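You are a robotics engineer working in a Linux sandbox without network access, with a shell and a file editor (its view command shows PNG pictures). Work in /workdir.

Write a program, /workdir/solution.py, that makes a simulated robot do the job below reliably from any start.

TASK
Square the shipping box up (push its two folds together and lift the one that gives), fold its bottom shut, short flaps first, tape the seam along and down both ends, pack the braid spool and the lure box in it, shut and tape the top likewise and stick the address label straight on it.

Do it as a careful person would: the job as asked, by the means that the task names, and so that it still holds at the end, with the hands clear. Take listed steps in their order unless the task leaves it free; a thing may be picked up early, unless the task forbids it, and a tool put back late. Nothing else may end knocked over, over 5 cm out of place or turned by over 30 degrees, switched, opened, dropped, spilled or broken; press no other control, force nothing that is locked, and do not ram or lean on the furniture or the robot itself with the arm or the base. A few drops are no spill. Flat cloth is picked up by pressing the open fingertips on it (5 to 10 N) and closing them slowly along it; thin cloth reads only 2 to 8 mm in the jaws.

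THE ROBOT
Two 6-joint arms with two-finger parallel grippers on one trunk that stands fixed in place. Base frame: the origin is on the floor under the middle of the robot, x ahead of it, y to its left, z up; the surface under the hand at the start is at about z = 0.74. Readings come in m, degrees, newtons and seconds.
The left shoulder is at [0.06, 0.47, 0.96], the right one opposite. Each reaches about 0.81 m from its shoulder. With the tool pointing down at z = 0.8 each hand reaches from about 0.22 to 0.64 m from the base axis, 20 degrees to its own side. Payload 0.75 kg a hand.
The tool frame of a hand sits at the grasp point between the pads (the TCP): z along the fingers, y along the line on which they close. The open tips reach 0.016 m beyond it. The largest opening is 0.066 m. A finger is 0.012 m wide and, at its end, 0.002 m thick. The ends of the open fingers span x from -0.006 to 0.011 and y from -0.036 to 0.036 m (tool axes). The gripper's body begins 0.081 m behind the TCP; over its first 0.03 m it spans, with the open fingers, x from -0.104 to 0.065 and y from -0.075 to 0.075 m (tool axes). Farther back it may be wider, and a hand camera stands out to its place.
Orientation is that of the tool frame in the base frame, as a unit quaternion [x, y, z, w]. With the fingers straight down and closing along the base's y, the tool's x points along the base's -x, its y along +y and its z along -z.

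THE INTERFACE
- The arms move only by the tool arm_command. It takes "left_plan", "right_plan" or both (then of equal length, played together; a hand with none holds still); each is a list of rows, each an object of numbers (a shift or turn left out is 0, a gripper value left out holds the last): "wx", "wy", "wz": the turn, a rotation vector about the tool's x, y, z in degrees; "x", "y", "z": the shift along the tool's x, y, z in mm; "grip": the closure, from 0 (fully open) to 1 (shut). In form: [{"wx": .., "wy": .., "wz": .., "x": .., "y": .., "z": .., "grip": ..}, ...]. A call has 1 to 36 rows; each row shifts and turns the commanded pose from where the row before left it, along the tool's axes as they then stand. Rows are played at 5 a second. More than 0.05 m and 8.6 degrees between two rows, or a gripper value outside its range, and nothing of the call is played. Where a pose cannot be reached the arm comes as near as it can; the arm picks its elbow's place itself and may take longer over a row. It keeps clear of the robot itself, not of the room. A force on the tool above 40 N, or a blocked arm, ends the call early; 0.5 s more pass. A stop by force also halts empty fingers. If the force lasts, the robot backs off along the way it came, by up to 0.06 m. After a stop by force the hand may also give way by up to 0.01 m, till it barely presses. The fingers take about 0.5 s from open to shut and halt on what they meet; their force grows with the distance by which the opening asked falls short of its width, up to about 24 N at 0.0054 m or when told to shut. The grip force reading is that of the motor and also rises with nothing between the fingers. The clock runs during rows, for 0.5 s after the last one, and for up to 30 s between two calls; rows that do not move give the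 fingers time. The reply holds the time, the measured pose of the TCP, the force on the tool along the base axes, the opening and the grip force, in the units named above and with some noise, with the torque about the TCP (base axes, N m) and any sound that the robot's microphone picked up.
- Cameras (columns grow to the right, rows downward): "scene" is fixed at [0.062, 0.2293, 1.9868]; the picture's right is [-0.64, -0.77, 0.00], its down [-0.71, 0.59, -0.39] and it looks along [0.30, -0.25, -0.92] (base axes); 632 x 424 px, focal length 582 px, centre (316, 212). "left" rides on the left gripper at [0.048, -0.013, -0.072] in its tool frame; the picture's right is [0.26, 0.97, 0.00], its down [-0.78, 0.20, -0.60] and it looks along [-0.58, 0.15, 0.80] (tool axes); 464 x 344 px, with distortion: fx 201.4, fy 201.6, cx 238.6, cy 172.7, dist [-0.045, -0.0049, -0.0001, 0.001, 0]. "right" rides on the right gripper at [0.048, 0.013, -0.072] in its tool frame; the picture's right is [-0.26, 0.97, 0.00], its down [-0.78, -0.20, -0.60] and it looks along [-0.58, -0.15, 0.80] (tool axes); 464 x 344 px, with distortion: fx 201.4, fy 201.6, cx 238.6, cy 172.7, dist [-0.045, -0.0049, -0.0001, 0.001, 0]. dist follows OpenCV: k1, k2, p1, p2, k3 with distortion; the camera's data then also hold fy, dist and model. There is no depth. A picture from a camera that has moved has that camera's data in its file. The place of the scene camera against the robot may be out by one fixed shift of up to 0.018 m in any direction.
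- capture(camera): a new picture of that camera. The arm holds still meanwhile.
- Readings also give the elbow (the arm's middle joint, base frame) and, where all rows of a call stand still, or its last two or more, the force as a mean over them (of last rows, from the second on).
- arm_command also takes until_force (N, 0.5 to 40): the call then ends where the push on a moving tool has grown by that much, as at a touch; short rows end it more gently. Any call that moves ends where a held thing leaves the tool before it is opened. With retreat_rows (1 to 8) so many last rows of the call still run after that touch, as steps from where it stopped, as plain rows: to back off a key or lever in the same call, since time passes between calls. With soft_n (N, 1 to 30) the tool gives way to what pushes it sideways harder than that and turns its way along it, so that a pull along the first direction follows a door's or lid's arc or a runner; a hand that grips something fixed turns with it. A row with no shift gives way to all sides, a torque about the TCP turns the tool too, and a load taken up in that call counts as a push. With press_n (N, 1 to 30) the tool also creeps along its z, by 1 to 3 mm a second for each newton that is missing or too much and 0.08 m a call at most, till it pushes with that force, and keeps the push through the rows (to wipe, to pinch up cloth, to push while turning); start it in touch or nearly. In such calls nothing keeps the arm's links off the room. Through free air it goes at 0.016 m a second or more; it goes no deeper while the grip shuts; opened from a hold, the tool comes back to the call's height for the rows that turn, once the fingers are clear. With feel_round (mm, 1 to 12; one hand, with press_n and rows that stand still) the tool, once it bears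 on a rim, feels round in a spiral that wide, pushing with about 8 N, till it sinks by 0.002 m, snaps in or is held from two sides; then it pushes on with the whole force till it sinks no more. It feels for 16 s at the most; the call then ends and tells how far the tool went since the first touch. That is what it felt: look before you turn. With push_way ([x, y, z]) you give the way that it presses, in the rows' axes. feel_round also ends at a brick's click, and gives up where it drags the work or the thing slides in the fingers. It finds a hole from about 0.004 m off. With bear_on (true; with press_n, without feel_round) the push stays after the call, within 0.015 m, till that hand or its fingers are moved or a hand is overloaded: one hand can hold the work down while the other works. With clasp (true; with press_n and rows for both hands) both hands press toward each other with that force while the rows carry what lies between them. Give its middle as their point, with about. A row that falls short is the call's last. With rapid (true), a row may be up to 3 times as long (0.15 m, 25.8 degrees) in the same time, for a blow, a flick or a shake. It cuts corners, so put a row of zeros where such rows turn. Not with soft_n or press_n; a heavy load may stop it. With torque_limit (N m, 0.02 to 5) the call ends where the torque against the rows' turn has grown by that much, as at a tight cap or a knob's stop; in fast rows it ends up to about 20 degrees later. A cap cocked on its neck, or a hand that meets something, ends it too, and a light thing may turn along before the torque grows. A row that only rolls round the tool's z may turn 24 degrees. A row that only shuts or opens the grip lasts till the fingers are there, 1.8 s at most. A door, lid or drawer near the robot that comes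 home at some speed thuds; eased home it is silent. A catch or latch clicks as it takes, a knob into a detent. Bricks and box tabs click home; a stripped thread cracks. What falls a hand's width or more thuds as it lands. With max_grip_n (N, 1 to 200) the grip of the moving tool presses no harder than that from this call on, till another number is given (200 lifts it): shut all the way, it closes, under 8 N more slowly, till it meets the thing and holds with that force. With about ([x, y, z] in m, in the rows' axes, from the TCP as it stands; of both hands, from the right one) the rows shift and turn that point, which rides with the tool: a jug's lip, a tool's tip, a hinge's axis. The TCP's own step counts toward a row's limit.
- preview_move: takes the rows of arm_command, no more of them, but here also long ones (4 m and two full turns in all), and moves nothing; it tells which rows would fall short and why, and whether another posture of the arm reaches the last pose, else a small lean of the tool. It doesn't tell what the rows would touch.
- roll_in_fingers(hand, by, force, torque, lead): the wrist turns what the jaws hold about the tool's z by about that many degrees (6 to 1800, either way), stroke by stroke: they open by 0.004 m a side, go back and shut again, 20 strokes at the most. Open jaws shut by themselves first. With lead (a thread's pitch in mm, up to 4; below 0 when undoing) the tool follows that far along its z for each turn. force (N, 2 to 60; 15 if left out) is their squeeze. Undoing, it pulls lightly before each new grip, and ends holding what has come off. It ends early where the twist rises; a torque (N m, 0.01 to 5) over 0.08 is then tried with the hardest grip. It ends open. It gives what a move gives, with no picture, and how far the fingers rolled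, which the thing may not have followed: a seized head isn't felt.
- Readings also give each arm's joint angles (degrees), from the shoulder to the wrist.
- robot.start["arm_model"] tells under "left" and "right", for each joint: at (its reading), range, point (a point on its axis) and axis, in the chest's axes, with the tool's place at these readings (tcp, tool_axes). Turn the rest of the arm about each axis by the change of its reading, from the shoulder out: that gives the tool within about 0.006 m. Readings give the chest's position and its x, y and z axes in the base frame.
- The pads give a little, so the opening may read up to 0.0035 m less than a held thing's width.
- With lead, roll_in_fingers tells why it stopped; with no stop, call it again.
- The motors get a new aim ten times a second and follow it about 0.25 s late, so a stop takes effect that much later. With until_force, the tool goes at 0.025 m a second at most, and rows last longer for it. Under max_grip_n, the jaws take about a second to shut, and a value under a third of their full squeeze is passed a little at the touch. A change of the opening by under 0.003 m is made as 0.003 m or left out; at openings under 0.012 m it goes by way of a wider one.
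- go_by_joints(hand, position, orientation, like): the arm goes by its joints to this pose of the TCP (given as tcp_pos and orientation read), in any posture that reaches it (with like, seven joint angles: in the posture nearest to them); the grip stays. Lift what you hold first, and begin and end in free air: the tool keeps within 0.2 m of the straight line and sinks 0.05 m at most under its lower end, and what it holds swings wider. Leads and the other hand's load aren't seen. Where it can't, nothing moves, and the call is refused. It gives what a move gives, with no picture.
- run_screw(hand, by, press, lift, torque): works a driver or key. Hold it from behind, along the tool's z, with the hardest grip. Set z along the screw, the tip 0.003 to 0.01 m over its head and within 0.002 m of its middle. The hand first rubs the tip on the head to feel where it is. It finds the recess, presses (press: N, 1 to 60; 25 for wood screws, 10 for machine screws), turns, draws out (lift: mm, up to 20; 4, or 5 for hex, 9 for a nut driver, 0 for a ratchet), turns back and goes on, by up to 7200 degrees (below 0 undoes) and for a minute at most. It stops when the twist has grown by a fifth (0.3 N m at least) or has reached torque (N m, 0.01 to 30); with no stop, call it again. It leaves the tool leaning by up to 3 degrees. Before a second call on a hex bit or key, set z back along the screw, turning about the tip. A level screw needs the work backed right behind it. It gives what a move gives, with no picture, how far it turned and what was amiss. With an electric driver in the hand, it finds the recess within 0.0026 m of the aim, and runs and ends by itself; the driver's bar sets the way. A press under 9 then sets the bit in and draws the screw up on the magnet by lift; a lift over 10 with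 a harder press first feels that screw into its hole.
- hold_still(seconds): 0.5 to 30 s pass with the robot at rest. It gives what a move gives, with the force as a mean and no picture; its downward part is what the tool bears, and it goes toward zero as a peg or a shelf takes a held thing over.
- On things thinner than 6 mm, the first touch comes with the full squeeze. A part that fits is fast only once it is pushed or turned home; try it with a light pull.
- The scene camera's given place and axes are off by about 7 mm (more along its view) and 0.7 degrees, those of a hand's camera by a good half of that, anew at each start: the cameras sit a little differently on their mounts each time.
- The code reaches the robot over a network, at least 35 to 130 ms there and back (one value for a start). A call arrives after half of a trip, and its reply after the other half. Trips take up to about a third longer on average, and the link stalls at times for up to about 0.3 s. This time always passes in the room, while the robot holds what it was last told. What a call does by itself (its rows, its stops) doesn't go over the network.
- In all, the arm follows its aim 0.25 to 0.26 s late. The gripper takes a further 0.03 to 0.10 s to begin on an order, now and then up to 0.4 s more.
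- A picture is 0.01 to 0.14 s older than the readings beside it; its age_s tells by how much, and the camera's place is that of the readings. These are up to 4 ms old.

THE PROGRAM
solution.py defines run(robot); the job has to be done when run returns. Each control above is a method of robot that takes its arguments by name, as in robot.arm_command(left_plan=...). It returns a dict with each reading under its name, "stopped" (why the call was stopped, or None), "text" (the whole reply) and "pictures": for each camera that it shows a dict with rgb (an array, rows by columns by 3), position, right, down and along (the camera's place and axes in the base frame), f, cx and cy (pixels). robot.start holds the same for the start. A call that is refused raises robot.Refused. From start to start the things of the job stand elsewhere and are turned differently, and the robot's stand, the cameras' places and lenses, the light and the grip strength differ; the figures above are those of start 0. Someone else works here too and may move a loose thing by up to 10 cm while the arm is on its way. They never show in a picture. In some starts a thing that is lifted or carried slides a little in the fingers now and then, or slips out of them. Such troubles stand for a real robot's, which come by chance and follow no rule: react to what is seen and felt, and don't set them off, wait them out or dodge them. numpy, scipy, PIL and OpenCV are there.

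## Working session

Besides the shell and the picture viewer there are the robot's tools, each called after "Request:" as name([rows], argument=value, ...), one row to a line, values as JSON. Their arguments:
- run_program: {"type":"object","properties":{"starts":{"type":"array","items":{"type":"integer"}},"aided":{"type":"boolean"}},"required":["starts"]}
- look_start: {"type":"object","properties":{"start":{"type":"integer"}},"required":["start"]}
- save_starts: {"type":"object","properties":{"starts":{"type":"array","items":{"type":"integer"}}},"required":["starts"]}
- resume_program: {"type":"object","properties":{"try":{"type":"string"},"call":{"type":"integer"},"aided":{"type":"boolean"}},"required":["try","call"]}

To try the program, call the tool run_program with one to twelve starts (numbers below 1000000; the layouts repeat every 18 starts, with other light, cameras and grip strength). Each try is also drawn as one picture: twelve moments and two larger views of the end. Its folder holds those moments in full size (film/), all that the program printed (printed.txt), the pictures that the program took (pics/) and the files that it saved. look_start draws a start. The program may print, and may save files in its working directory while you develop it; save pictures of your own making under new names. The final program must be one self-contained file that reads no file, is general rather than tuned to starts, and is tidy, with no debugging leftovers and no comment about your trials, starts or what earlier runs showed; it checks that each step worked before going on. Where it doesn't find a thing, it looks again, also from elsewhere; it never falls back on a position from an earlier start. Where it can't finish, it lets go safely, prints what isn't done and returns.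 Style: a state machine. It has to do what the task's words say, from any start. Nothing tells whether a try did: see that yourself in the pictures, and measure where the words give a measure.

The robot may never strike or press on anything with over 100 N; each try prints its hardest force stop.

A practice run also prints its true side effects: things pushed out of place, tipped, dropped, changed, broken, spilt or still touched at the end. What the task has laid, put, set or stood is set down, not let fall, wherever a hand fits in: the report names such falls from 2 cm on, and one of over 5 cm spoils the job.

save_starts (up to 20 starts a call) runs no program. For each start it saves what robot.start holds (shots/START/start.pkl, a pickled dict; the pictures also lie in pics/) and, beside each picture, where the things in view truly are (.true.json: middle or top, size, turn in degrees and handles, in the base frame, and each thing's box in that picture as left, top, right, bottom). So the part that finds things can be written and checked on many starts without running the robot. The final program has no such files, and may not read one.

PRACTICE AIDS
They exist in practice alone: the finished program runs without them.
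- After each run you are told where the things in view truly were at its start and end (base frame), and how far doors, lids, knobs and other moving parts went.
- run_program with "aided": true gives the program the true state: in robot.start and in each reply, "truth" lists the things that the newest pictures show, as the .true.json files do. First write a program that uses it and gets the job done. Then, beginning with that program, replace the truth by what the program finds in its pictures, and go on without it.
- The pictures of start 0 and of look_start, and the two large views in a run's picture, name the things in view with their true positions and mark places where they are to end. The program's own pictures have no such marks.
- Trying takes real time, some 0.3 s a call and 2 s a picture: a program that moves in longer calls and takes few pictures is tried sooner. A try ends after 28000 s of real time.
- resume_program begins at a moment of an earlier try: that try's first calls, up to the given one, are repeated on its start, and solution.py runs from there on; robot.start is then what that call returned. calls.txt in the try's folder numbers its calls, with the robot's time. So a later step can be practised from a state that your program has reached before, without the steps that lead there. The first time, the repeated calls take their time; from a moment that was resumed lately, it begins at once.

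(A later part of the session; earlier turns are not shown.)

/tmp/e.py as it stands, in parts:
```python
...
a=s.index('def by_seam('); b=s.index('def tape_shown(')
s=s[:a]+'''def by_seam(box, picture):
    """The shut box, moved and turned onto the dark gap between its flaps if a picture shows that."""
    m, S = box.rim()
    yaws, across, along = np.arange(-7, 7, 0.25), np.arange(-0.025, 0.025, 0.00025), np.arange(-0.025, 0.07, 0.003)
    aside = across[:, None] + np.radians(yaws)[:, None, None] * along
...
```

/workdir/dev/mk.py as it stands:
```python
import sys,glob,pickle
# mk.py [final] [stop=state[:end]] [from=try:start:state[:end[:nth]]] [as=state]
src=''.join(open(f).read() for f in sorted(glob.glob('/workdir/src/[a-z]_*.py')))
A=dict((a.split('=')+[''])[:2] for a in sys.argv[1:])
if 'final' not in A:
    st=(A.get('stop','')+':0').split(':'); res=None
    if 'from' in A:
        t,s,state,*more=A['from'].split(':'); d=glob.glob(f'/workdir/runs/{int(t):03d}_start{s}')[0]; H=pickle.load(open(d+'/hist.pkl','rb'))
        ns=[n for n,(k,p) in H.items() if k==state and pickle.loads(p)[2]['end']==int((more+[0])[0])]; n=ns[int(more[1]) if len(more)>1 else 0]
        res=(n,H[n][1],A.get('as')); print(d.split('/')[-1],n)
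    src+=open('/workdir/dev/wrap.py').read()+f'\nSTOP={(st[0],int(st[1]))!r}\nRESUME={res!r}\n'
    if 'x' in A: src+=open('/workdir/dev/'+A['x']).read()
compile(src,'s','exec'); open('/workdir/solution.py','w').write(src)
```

```bash
cd /workdir && cat src/a_core.py
```

```text
"""Squares a flat shipping box, tapes its bottom, packs it, tapes its top and labels it.

The program first calibrates both arms and all cameras on the flat box. From then on it works in
one true frame, finds things by fitting their outlines in the pictures, and runs a state machine
in which every state checks its result before it names the next one.
"""
import contextlib
import copy
import itertools
import math
from collections import namedtuple

import cv2
import numpy as np
from scipy.spatial.transform import Rotation

# ---------------------------------------------------------------------------------- geometry

X, Y, Z = np.eye(3)
TABLE = 0.74
HANDS = ('left', 'right')


class Trouble(Exception):
    """A step cannot be carried out."""


def V(*values):
    return np.array(values, float)


def unit(v):
    return np.asarray(v, float) / np.linalg.norm(v)


def sind(degrees):
    return math.sin(math.radians(degrees))


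def cosd(degrees):
    return math.cos(math.radians(degrees))


def heading(v):
    return math.degrees(math.atan2(v[1], v[0]))


def wrap(degrees, period=360):
    return (degrees + period / 2) % period - period / 2


def turn(vector):
    """The rotation matrix of a rotation vector in degrees."""
    return cv2.Rodrigues(np.radians(np.asarray(vector, float)))[0]


def rot(axis, degrees):
    return turn(unit(axis) * degrees)


def turn_of(R):
    return np.degrees(Rotation.from_matrix(R).as_rotvec())


def frame_y(z, y):
    """Axes with the given z, and y as near to the given one as that allows."""
    z = unit(z)
    y = unit(y - z * (y @ z))
    return np.column_stack([np.cross(y, z), y, z])


def frame_x(z, x):
    """Axes with the given z, and x as near to the given one as that allows."""
    z = unit(z)
    x = unit(x - z * (x @ z))
    return np.column_stack([x, np.cross(z, x), z])


DOWN = frame_y(-Z, Y)
TIP = V(0, 0, 0.016)


def lean(toward, degrees, R=DOWN):
    """The tool axes R with the wrist leaning toward a level direction."""
    return rot(np.cross(Z, toward), degrees) @ R


def at(point, R, offset=TIP):
    """The tool pose that puts the fingertips (or another point of the tool) on a point."""
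    return point - R @ offset, R


def shifted(pose, by):
    return pose[0] + by, pose[1]


def backed(pose, by):
    return shifted(pose, -by * pose[1][:, 2])


def blend(a, b, part):
    return a[0] + (b[0] - a[0]) * part, a[1] @ turn(turn_of(a[1].T @ b[1]) * part)


def steps_between(a, b, shift, angle):
    return max(1, math.ceil(np.linalg.norm(b[0] - a[0]) / shift),
               math.ceil(np.linalg.norm(turn_of(a[1].T @ b[1])) / angle))


def line(a, b, n):
    return [blend(a, b, k / n) for k in range(1, n + 1)]


def chain(start, poses, shift=0.03, angle=6.0):
    path = []
    for pose in poses:
        path += line(start, pose, steps_between(start, pose, shift, angle))
        start = pose
    return path


# -------------------------------------------------------------------------------- kinematics

SHOULDER = {'left': V(0.06, 0.47, 0.96), 'right': V(0.06, -0.47, 0.96)}
READING_SIGN = {'left': V(-1, 1, 1, -1, 1, -1), 'right': np.ones(6)}
UPPER_ARM, FOREARM, HAND, ELBOW_KINK, REACH = 0.3059, 0.300, 0.1998, 11.31, 0.598
LOW, HIGH = V(-175, -104, 2, -175, -105, -175), V(175, 70, 178, 175, 126, 175)


def fk(hand, q):
    """The TCP, the tool's axes, the elbow and the wrist at the joint angles q."""
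    waist = turn(Z * q[0])
    elbow = SHOULDER[hand] + waist @ turn(Y * (q[1] + ELBOW_KINK)) @ Z * UPPER_ARM
    fore = waist @ turn(Y * (q[1] + q[2]))
    wrist = elbow + fore @ Z * FOREARM
    R = fore @ turn(Z * q[3]) @ turn(Y * q[4]) @ turn(Z * q[5])
    return wrist + R @ Z * HAND, R, elbow, wrist


def stretch(hand, pose):
    return np.linalg.norm(pose[0] - HAND * pose[1][:, 2] - SHOULDER[hand])


def within_reach(hand, pose):
    """The pose, drawn level toward the shoulder till the arm reaches it."""
    inward = unit((SHOULDER[hand] - pose[0] + HAND * pose[1][:, 2]) * V(1, 1, 0))
    ways = [shifted(pose, by * inward) for by in np.arange(0, 0.15, 0.002)]
    return next((way for way in ways if stretch(hand, way) < REACH), ways[-1])


def ik(hand, pose, near=None):
    """The joint angles that come nearest to a pose; of the two wrists, the one like `near`."""
    w = pose[0] - HAND * pose[1][:, 2] - SHOULDER[hand]
    d = np.clip(np.linalg.norm(w), 0.06, UPPER_ARM + FOREARM - 0.001)
    bend = 180 - math.degrees(math.acos((UPPER_ARM ** 2 + FOREARM ** 2 - d * d) / (2 * UPPER_ARM * FOREARM)))
    raised = math.degrees(math.atan2(math.hypot(w[0], w[1]), w[2])
                          - math.acos((UPPER_ARM ** 2 + d * d - FOREARM ** 2) / (2 * UPPER_ARM * d)))
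    M = (turn(Z * heading(w)) @ turn(Y * (raised + bend))).T @ pose[1]
    roll, pitch = heading(M[:, 2]), math.degrees(math.acos(np.clip(M[2, 2], -1, 1)))
    twist = heading((-M[2, 0], M[2, 1]))
    arm = [heading(w), raised - ELBOW_KINK, bend + ELBOW_KINK]
    both = V(*arm, roll, pitch, twist), V(*arm, wrap(roll + 180), -pitch, wrap(twist + 180))
    return both[0] if near is None else min(both, key=lambda q: np.abs(q - near).sum())


def margin(hand, pose):
    """Roughly how many degrees are left to the nearest limit of the arm at this pose."""
    q = ik(hand, pose)
    return min(np.min(q - LOW), np.min(HIGH - q), (REACH - stretch(hand, pose)) * 300)


def jacobian(hand, q):
    p, R, elbow, wrist = fk(hand, q)
    waist = turn(Z * q[0])
    fore = waist @ turn(Y * (q[1] + q[2]))
    axes = np.array([Z, waist @ Y, waist @ Y, fore @ Z, fore @ turn(Z * q[3]) @ Y, R @ Z])
    points = np.array([SHOULDER[hand], SHOULDER[hand], elbow, wrist, wrist, wrist])
    return np.vstack([np.cross(axes, p - points).T, axes.T])


def slab(x0, x1, y0, y1, z0, z1):
    """A block as its middle, axes and half sizes."""
    return V(x0 + x1, y0 + y1, z0 + z1) / 2, np.eye(3), V(x1 - x0, y1 - y0, z1 - z0) / 2


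def rod(a, b, radius):
    along = unit(b - a)
    return (a + b) / 2, frame_y(along, X if abs(along[0]) < 0.9 else Y), V(radius, radius, np.linalg.norm(b - a) / 2)


def blocks(slabs, p=np.zeros(3), R=np.eye(3)):
    """Blocks given in the frame (p, R), as three arrays in the outer frame."""
    middles, axes, halves = (np.array(column) for column in zip(*slabs))
    return p + middles @ R.T, R @ axes, halves


def joined(*groups):
    return tuple(np.concatenate(column) for column in zip(*groups))


def finger_slabs(opening):
    slabs = [slab(-0.03, 0.03, -0.08, 0.08, -0.11, -0.078)]
    for side, (z0, z1, thick, wide) in itertools.product((1, -1), (
            (-0.01, 0.019, 0.009, 0.012), (-0.035, -0.01, 0.018, 0.02), (-0.08, -0.035, 0.04, 0.027))):
        slabs.append(slab(-wide, wide, *sorted((side * (opening / 2 - 0.003), side * (opening / 2 + thick))), z0, z1))
    return slabs


BODY_SLABS = [slab(0.03, 0.075, -0.035, 0.035, -0.11, -0.065), slab(-0.115, -0.03, -0.035, 0.035, -0.155, -0.1),
              slab(-0.045, 0.045, -0.045, 0.045, -0.23, -0.11)]
HAND_POINTS = np.array([(x, side * y, z) for side in (1, -1) for x, y, z in (
    (0, 0.036, 0.016), (0, 0.046, -0.012), (0, 0.056, -0.031), (0, 0.066, -0.05), (0, 0.075, -0.09),
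    (0.065, 0.025, -0.065), (0.065, 0.025, -0.11), (-0.11, 0.025, -0.105), (-0.11, 0.025, -0.15), (0, 0.04, -0.2))])


def hand_points(pose):
    return pose[0] + HAND_POINTS @ pose[1].T


def clearance(points, solids):
    """How far some points stay from some blocks."""
    middles, axes, halves = solids
    return (np.abs((points - middles[:, None]) @ axes) - halves[:, None]).max(2).min()


# ------------------------------------------------------------------------------------ motion

STIFFNESS = V(43, 265, 227, 78, 37, 10.4)       # N m per radian of each joint
FRICTION_LAG = V(0.3, 0.55, 0.5, 0.3, 0.15, 0.3)  # degrees by which each joint trails its aim
MOST_LOAD = V(7, 0.5, 0.5, 7, 3, 0)
MOST_STRETCH = 0.602  # from the shoulder to the wrist; any farther, and the elbow may snap through
WRENCH_STEP = V(1, 1, 2, 0.25, 0.25, 0.25)


class Arm:
    """Turns the true poses that are wanted of one arm into the poses to command.

    The command leads the wanted pose by the arm's calibration, its sag, its friction, and the
    give of its soft joints under the force that the hand is to exert.
    """

    def __init__(self, hand):
        self.hand = hand
        self.zero, self.base = np.zeros(6), np.zeros(3)
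        self.way, self.bias, self.load, self.load_goal, self.wrench, self.wrench_goal = np.zeros((6, 6))
        self.q = self.want = self.command = None

    def unload(self):
        self.bias, self.load, self.load_goal, self.wrench, self.wrench_goal = np.zeros((5, 6))

    def true_pose(self, q):
        p, R = fk(self.hand, q)[:2]
        return p + self.base, R

    def joints(self, pose, near=None):
        return ik(self.hand, shifted(pose, -self.base), near)

    def sag(self, q):
        p, _, elbow, wrist = fk(self.hand, q)
        out = turn(Z * q[0]) @ X
        upper, fore, tool = (elbow - SHOULDER[self.hand]) @ out, (wrist - elbow) @ out, (p - wrist) @ out
        return V(0, 0.4 - 3.2 * upper - 3.0 * fore - 1.3 * tool, -0.55, 0, -0.17 - 2.3 * tool, 0)

    def aim(self, pose):
        q = self.joints(pose, self.q)
        self.way = np.clip(self.way + (q - self.q) / 0.3, -1, 1)
        self.load = self.load + np.clip(self.load_goal - self.load, -0.7, 0.7)
        self.wrench = self.wrench + np.clip(self.wrench_goal - self.wrench, -WRENCH_STEP, WRENCH_STEP)
        give = np.degrees(jacobian(self.hand, q).T @ self.wrench / STIFFNESS)
        motor = q - self.zero + give + self.sag(q) + FRICTION_LAG * self.way + self.bias + self.load
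        p, R, _, wrist = fk(self.hand, np.clip(motor, LOW + 1.5, HIGH - 1.5))
        out = wrist - SHOULDER[self.hand]
        self.q, self.want, self.command = q, pose, (p - max(np.linalg.norm(out) - MOST_STRETCH, 0) * unit(out), R)
        return self.command


def row(a, b, grip):
    """The row of a plan that leads from one pose to another."""
    values = np.r_[a[1].T @ (b[0] - a[0]) * 1000, turn_of(a[1].T @ b[1]), [] if grip is None else grip]
    return dict(zip(('x', 'y', 'z', 'wx', 'wy', 'wz', 'grip'), values.tolist()))


class Blocked(Trouble):
    """A move was cut short."""


class Body:
    """The two arms, moved along paths of true poses."""

    def __init__(self, robot):
        self.robot, self.last, self.rips = robot, robot.start, 0
        self.arms = {hand: Arm(hand) for hand in HANDS}
        self.start_afresh(*HANDS)

    def call(self, name, **arguments):
        reply = getattr(self.robot, name)(**arguments)
        if 'left_tcp_pos' in reply:
            self.last = reply
        self.rips += sum(text.count(' rip') for text in reply['text'].split('\n') if text.startswith('heard'))
        return reply

    def read_pose(self, hand):
        return np.array(self.last[hand + '_tcp_pos']), Rotation.from_quat(self.last[hand + '_orientation']).as_matrix()

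    def read_joints(self, hand):
        rough = np.delete(self.last[hand + '_joint angles'], 2) * READING_SIGN[hand]
        q = ik(hand, self.read_pose(hand), rough)
        return q if abs(q[4]) > 5 else rough

    def joints(self, hand):
        return self.read_joints(hand) + self.arms[hand].zero

    def pose(self, hand):
        return self.arms[hand].true_pose(self.joints(hand))

    def want(self, hand):
        return self.arms[hand].want

    def lag(self, hand):
        """Where the hand is, from where it is wanted."""
        return self.pose(hand)[0] - self.want(hand)[0]

    def opening(self, hand):
        return self.last[hand + '_gripper_width']

    def outline(self, seen_by):
        """Blocks round all of the robot that can hide things from a camera."""
        groups = []
        for hand in HANDS:
            _, _, elbow, wrist = fk(hand, self.joints(hand))
            own = hand == seen_by
            groups.append(blocks(finger_slabs(self.opening(hand)) + BODY_SLABS * (not own), *self.pose(hand)))
            groups.append(blocks([rod(SHOULDER[hand], elbow, 0.045), rod(elbow, wrist, 0.04)]))
        return joined(*groups)

    def reset(self, hand, pose=None):
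        """Goes through free air to a pose by the joints, which also renews the commanded pose."""
        arm = copy.copy(self.arms[hand])
        pose = pose or self.pose(hand)
        arm.unload()
        arm.q = arm.joints(pose)
        p, R = arm.aim(pose)
        self.call('go_by_joints', hand=hand, position=p.tolist(),
                  orientation=Rotation.from_matrix(R).as_quat().tolist(),
                  like=np.insert(arm.q * READING_SIGN[hand], 2, 0).tolist())
        self.arms[hand] = arm

    def commands(self, paths):
        """The poses to command for these paths, from the present ones on and one row apart."""
        commands = {hand: [self.arms[hand].command] for hand in paths}
        for i in range(max(map(len, paths.values()))):
            legs = {hand: (self.want(hand), path[min(i, len(path) - 1)]) for hand, path in paths.items()}
            parts = max(steps_between(*leg, 0.034, 6.2) for leg in legs.values())
            for part in range(1, parts + 1):
                aims = {hand: self.arms[hand].aim(blend(*leg, part / parts)) for hand, leg in legs.items()}
                count = max(steps_between(commands[hand][-1], aims[hand], 0.048, 8.4) for hand in paths)
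                for hand, poses in commands.items():
                    poses += line(poses[-1], aims[hand], count)
        return commands

    def play(self, grip=None, max_grip_n=None, **paths):
        """Plays a path for one or both hands; `grip` gives hands their closures."""
        commands, extra = self.commands(paths), {'max_grip_n': max_grip_n} if max_grip_n else {}
        plans = {hand + '_plan': [row(*pair, (grip or {}).get(hand)) for pair in zip(poses, poses[1:])]
                 for hand, poses in commands.items()}
        for first in range(0, max(map(len, plans.values())), 36):
            reply = self.call('arm_command', **{name: plan[first:first + 36] for name, plan in plans.items()}, **extra)
            if reply['stopped'] or 'out of reach' in reply['text']:
                self.start_afresh(*paths)
                for hand in () if reply['stopped'] else paths:
                    with contextlib.suppress(self.robot.Refused):
                        self.reset(hand)
                raise Blocked(reply['stopped'] or 'a pose was out of reach')

    def start_afresh(self, *hands):
        """Takes the poses where the hands are for the wanted and commanded ones."""
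        for hand in hands:
            arm = self.arms[hand]
            arm.q, arm.want, arm.command = self.joints(hand), self.pose(hand), self.read_pose(hand)
            arm.unload()

    def move(self, step=0.03, rows=1, grip=None, max_grip_n=None, **goals):
        """Takes one or both hands straight to their goals."""
        for hand in grip or {}:
            goals.setdefault(hand, self.want(hand))
        n = max(rows, *(steps_between(self.want(hand), goal, step, 6.0) for hand, goal in goals.items()))
        self.play(grip, max_grip_n, **{hand: line(self.want(hand), goal, n) for hand, goal in goals.items()})

    def shift(self, step=0.03, **shifts):
        self.move(step, **{hand: shifted(self.want(hand), by) for hand, by in shifts.items()})

    def grip(self, force=None, **closures):
        self.move(rows=6 if force else 4, grip=closures, max_grip_n=force)

    def joint_path(self, hand, goal, floor):
        """A path that is straight in the joints, raised where the hand would sink below the floor."""
        arm = self.arms[hand]
        q0, q1 = arm.q, arm.joints(goal)
        n = math.ceil(np.linalg.norm(q1 - q0) / 6) + 1
        path = [arm.true_pose(q0 + (q1 - q0) * k / n) for k in range(n + 1)]
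        points = np.array([hand_points(pose) for pose in path])
        lowest = points[..., 2].min(1)
        ramps = [lowest[end] + 2 * np.linalg.norm((points - points[end])[..., :2], axis=2).max(1) for end in (0, -1)]
        floors = np.minimum(floor, np.minimum(*ramps))
        return [shifted(pose, Z * lift) for pose, lift in zip(path, np.maximum(floors - lowest, 0))][1:]

    def swing(self, floor=1.0, grip=None, **goals):
        """Takes one or both hands through free air to their goals, whatever turn that needs."""
        self.play(grip, **{hand: self.joint_path(hand, goal, floor) for hand, goal in goals.items()})

    def settle(self, *hands, within=0.0015):
        """Takes out what is left between the wanted and the measured poses, in free air."""
        for _ in range(2):
            off = [hand for hand in hands if np.linalg.norm(self.lag(hand)) > within]
            for hand in off:
                arm = self.arms[hand]
                error = np.clip(arm.q - self.joints(hand), -1.0, 1.0)
                error *= np.abs(error) > 0.08
                arm.way = np.where(error != 0, np.sign(error), arm.way)
                arm.bias = np.clip(arm.bias + 0.5 * error, -1.0, 1.0)
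            if off:
                self.play(**{hand: [self.want(hand)] * 2 for hand in off})

    def track(self, every=3, **paths):
        """Plays paths against a side load, which it learns on the way from the joints' give."""
        for first in range(0, max(map(len, paths.values())), every):
            self.play(**{hand: path[first:first + every] or path[-1:] for hand, path in paths.items()})
            for hand in paths:
                arm = self.arms[hand]
                arm.load_goal = np.clip(arm.load + 0.9 * (arm.q - self.joints(hand)), -MOST_LOAD, MOST_LOAD)

    def exert(self, hand, *forces):
        """From the next move on the hand exerts these forces, each given with its offset from the TCP."""
        self.arms[hand].wrench_goal = sum((np.r_[f, np.cross(offset, f)] for f, offset in forces), np.zeros(6))

    def press(self, hand, force):
        self.exert(hand, (force, np.zeros(3)))

    def relax(self, *hands):
        for hand in hands:
            self.arms[hand].load_goal, self.arms[hand].wrench_goal = np.zeros((2, 6))

    def wait(self, seconds):
        self.call('hold_still', seconds=seconds)
```

```bash
cd /workdir && python3 dev/mk.py final && awk 'length>120{print FILENAME": "FNR}' solution.py; python3 - <<'EOF'
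import ast,re,collections
s=open('/workdir/solution.py').read(); t=ast.parse(s)
names=set()
for n in ast.walk(t):
    if isinstance(n,(ast.FunctionDef,ast.ClassDef)): names.add(n.name)
    if isinstance(n,ast.Name) and isinstance(n.ctx,ast.Store): names.add(n.id)
    if isinstance(n,ast.Attribute) and isinstance(n.ctx,ast.Store): names.add(n.attr)
    if isinstance(n,(ast.Import,ast.ImportFrom)): names|={(a.asname or a.name) for a in n.names}
    if isinstance(n,ast.arg): names.add(n.arg)
c=collections.Counter(re.findall(r'\w+',s))
print([n for n in names if c[n]<2])
for f in ast.walk(t):
    if isinstance(f,ast.FunctionDef):
        st={n.id for n in ast.walk(f) if isinstance(n,ast.Name) and isinstance(n.ctx,ast.Store)}|{a.arg for a in f.args.args}
        ld={n.id for n in ast.walk(f) if isinstance(n,ast.Name) and isinstance(n.ctx,ast.Load)}
        u=st-ld-{'_','self'}
        if u: print(f.name,u)
print(re.findall(r'.*(?:open\(|print\(|pickle|truth|trial|debug|TODO).*',s))
EOF
python3 -m pyflakes solution.py 2>&1 | head
```

```text
[]
['def pushed_open(box, corner):', '    def footprint(one):', "        hands.append(fold_push('left', pushed_open(slid(goal, 85), 85), 0.008))", '        points = np.vstack([footprint(goal), *map(hand_points, hands)])', '        free = min(clearance(points, solids), farthest + enough - footprint(goal)[:, 0].max(), enough)', '        return 1000 * free + 100 * upright - 60 * np.linalg.norm(footprint(goal) - footprint(box), axis=1).max()', '    farthest = max(0.6, footprint(box)[:, 0].max())', "        print('Not done: ' + ', '.join(undone) if undone else 'The box is packed, taped and labelled.')", "            print(f'Trouble in {state}: {trouble}')", '            self.box = pushed_open(slid(box, reached), corner)', '    def check_open(self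):']
python3.13: No module named pyflakes
```

```bash
cd /workdir && cp -r src src_148 && cp solution.py solution_final_148.py && ls runs | sed 's/.*start//' | sort -n | uniq | tail -3; md5sum solution.py
```

```text
245
246
247
95debe41335159abb7b854ed5789822d  solution.py
```

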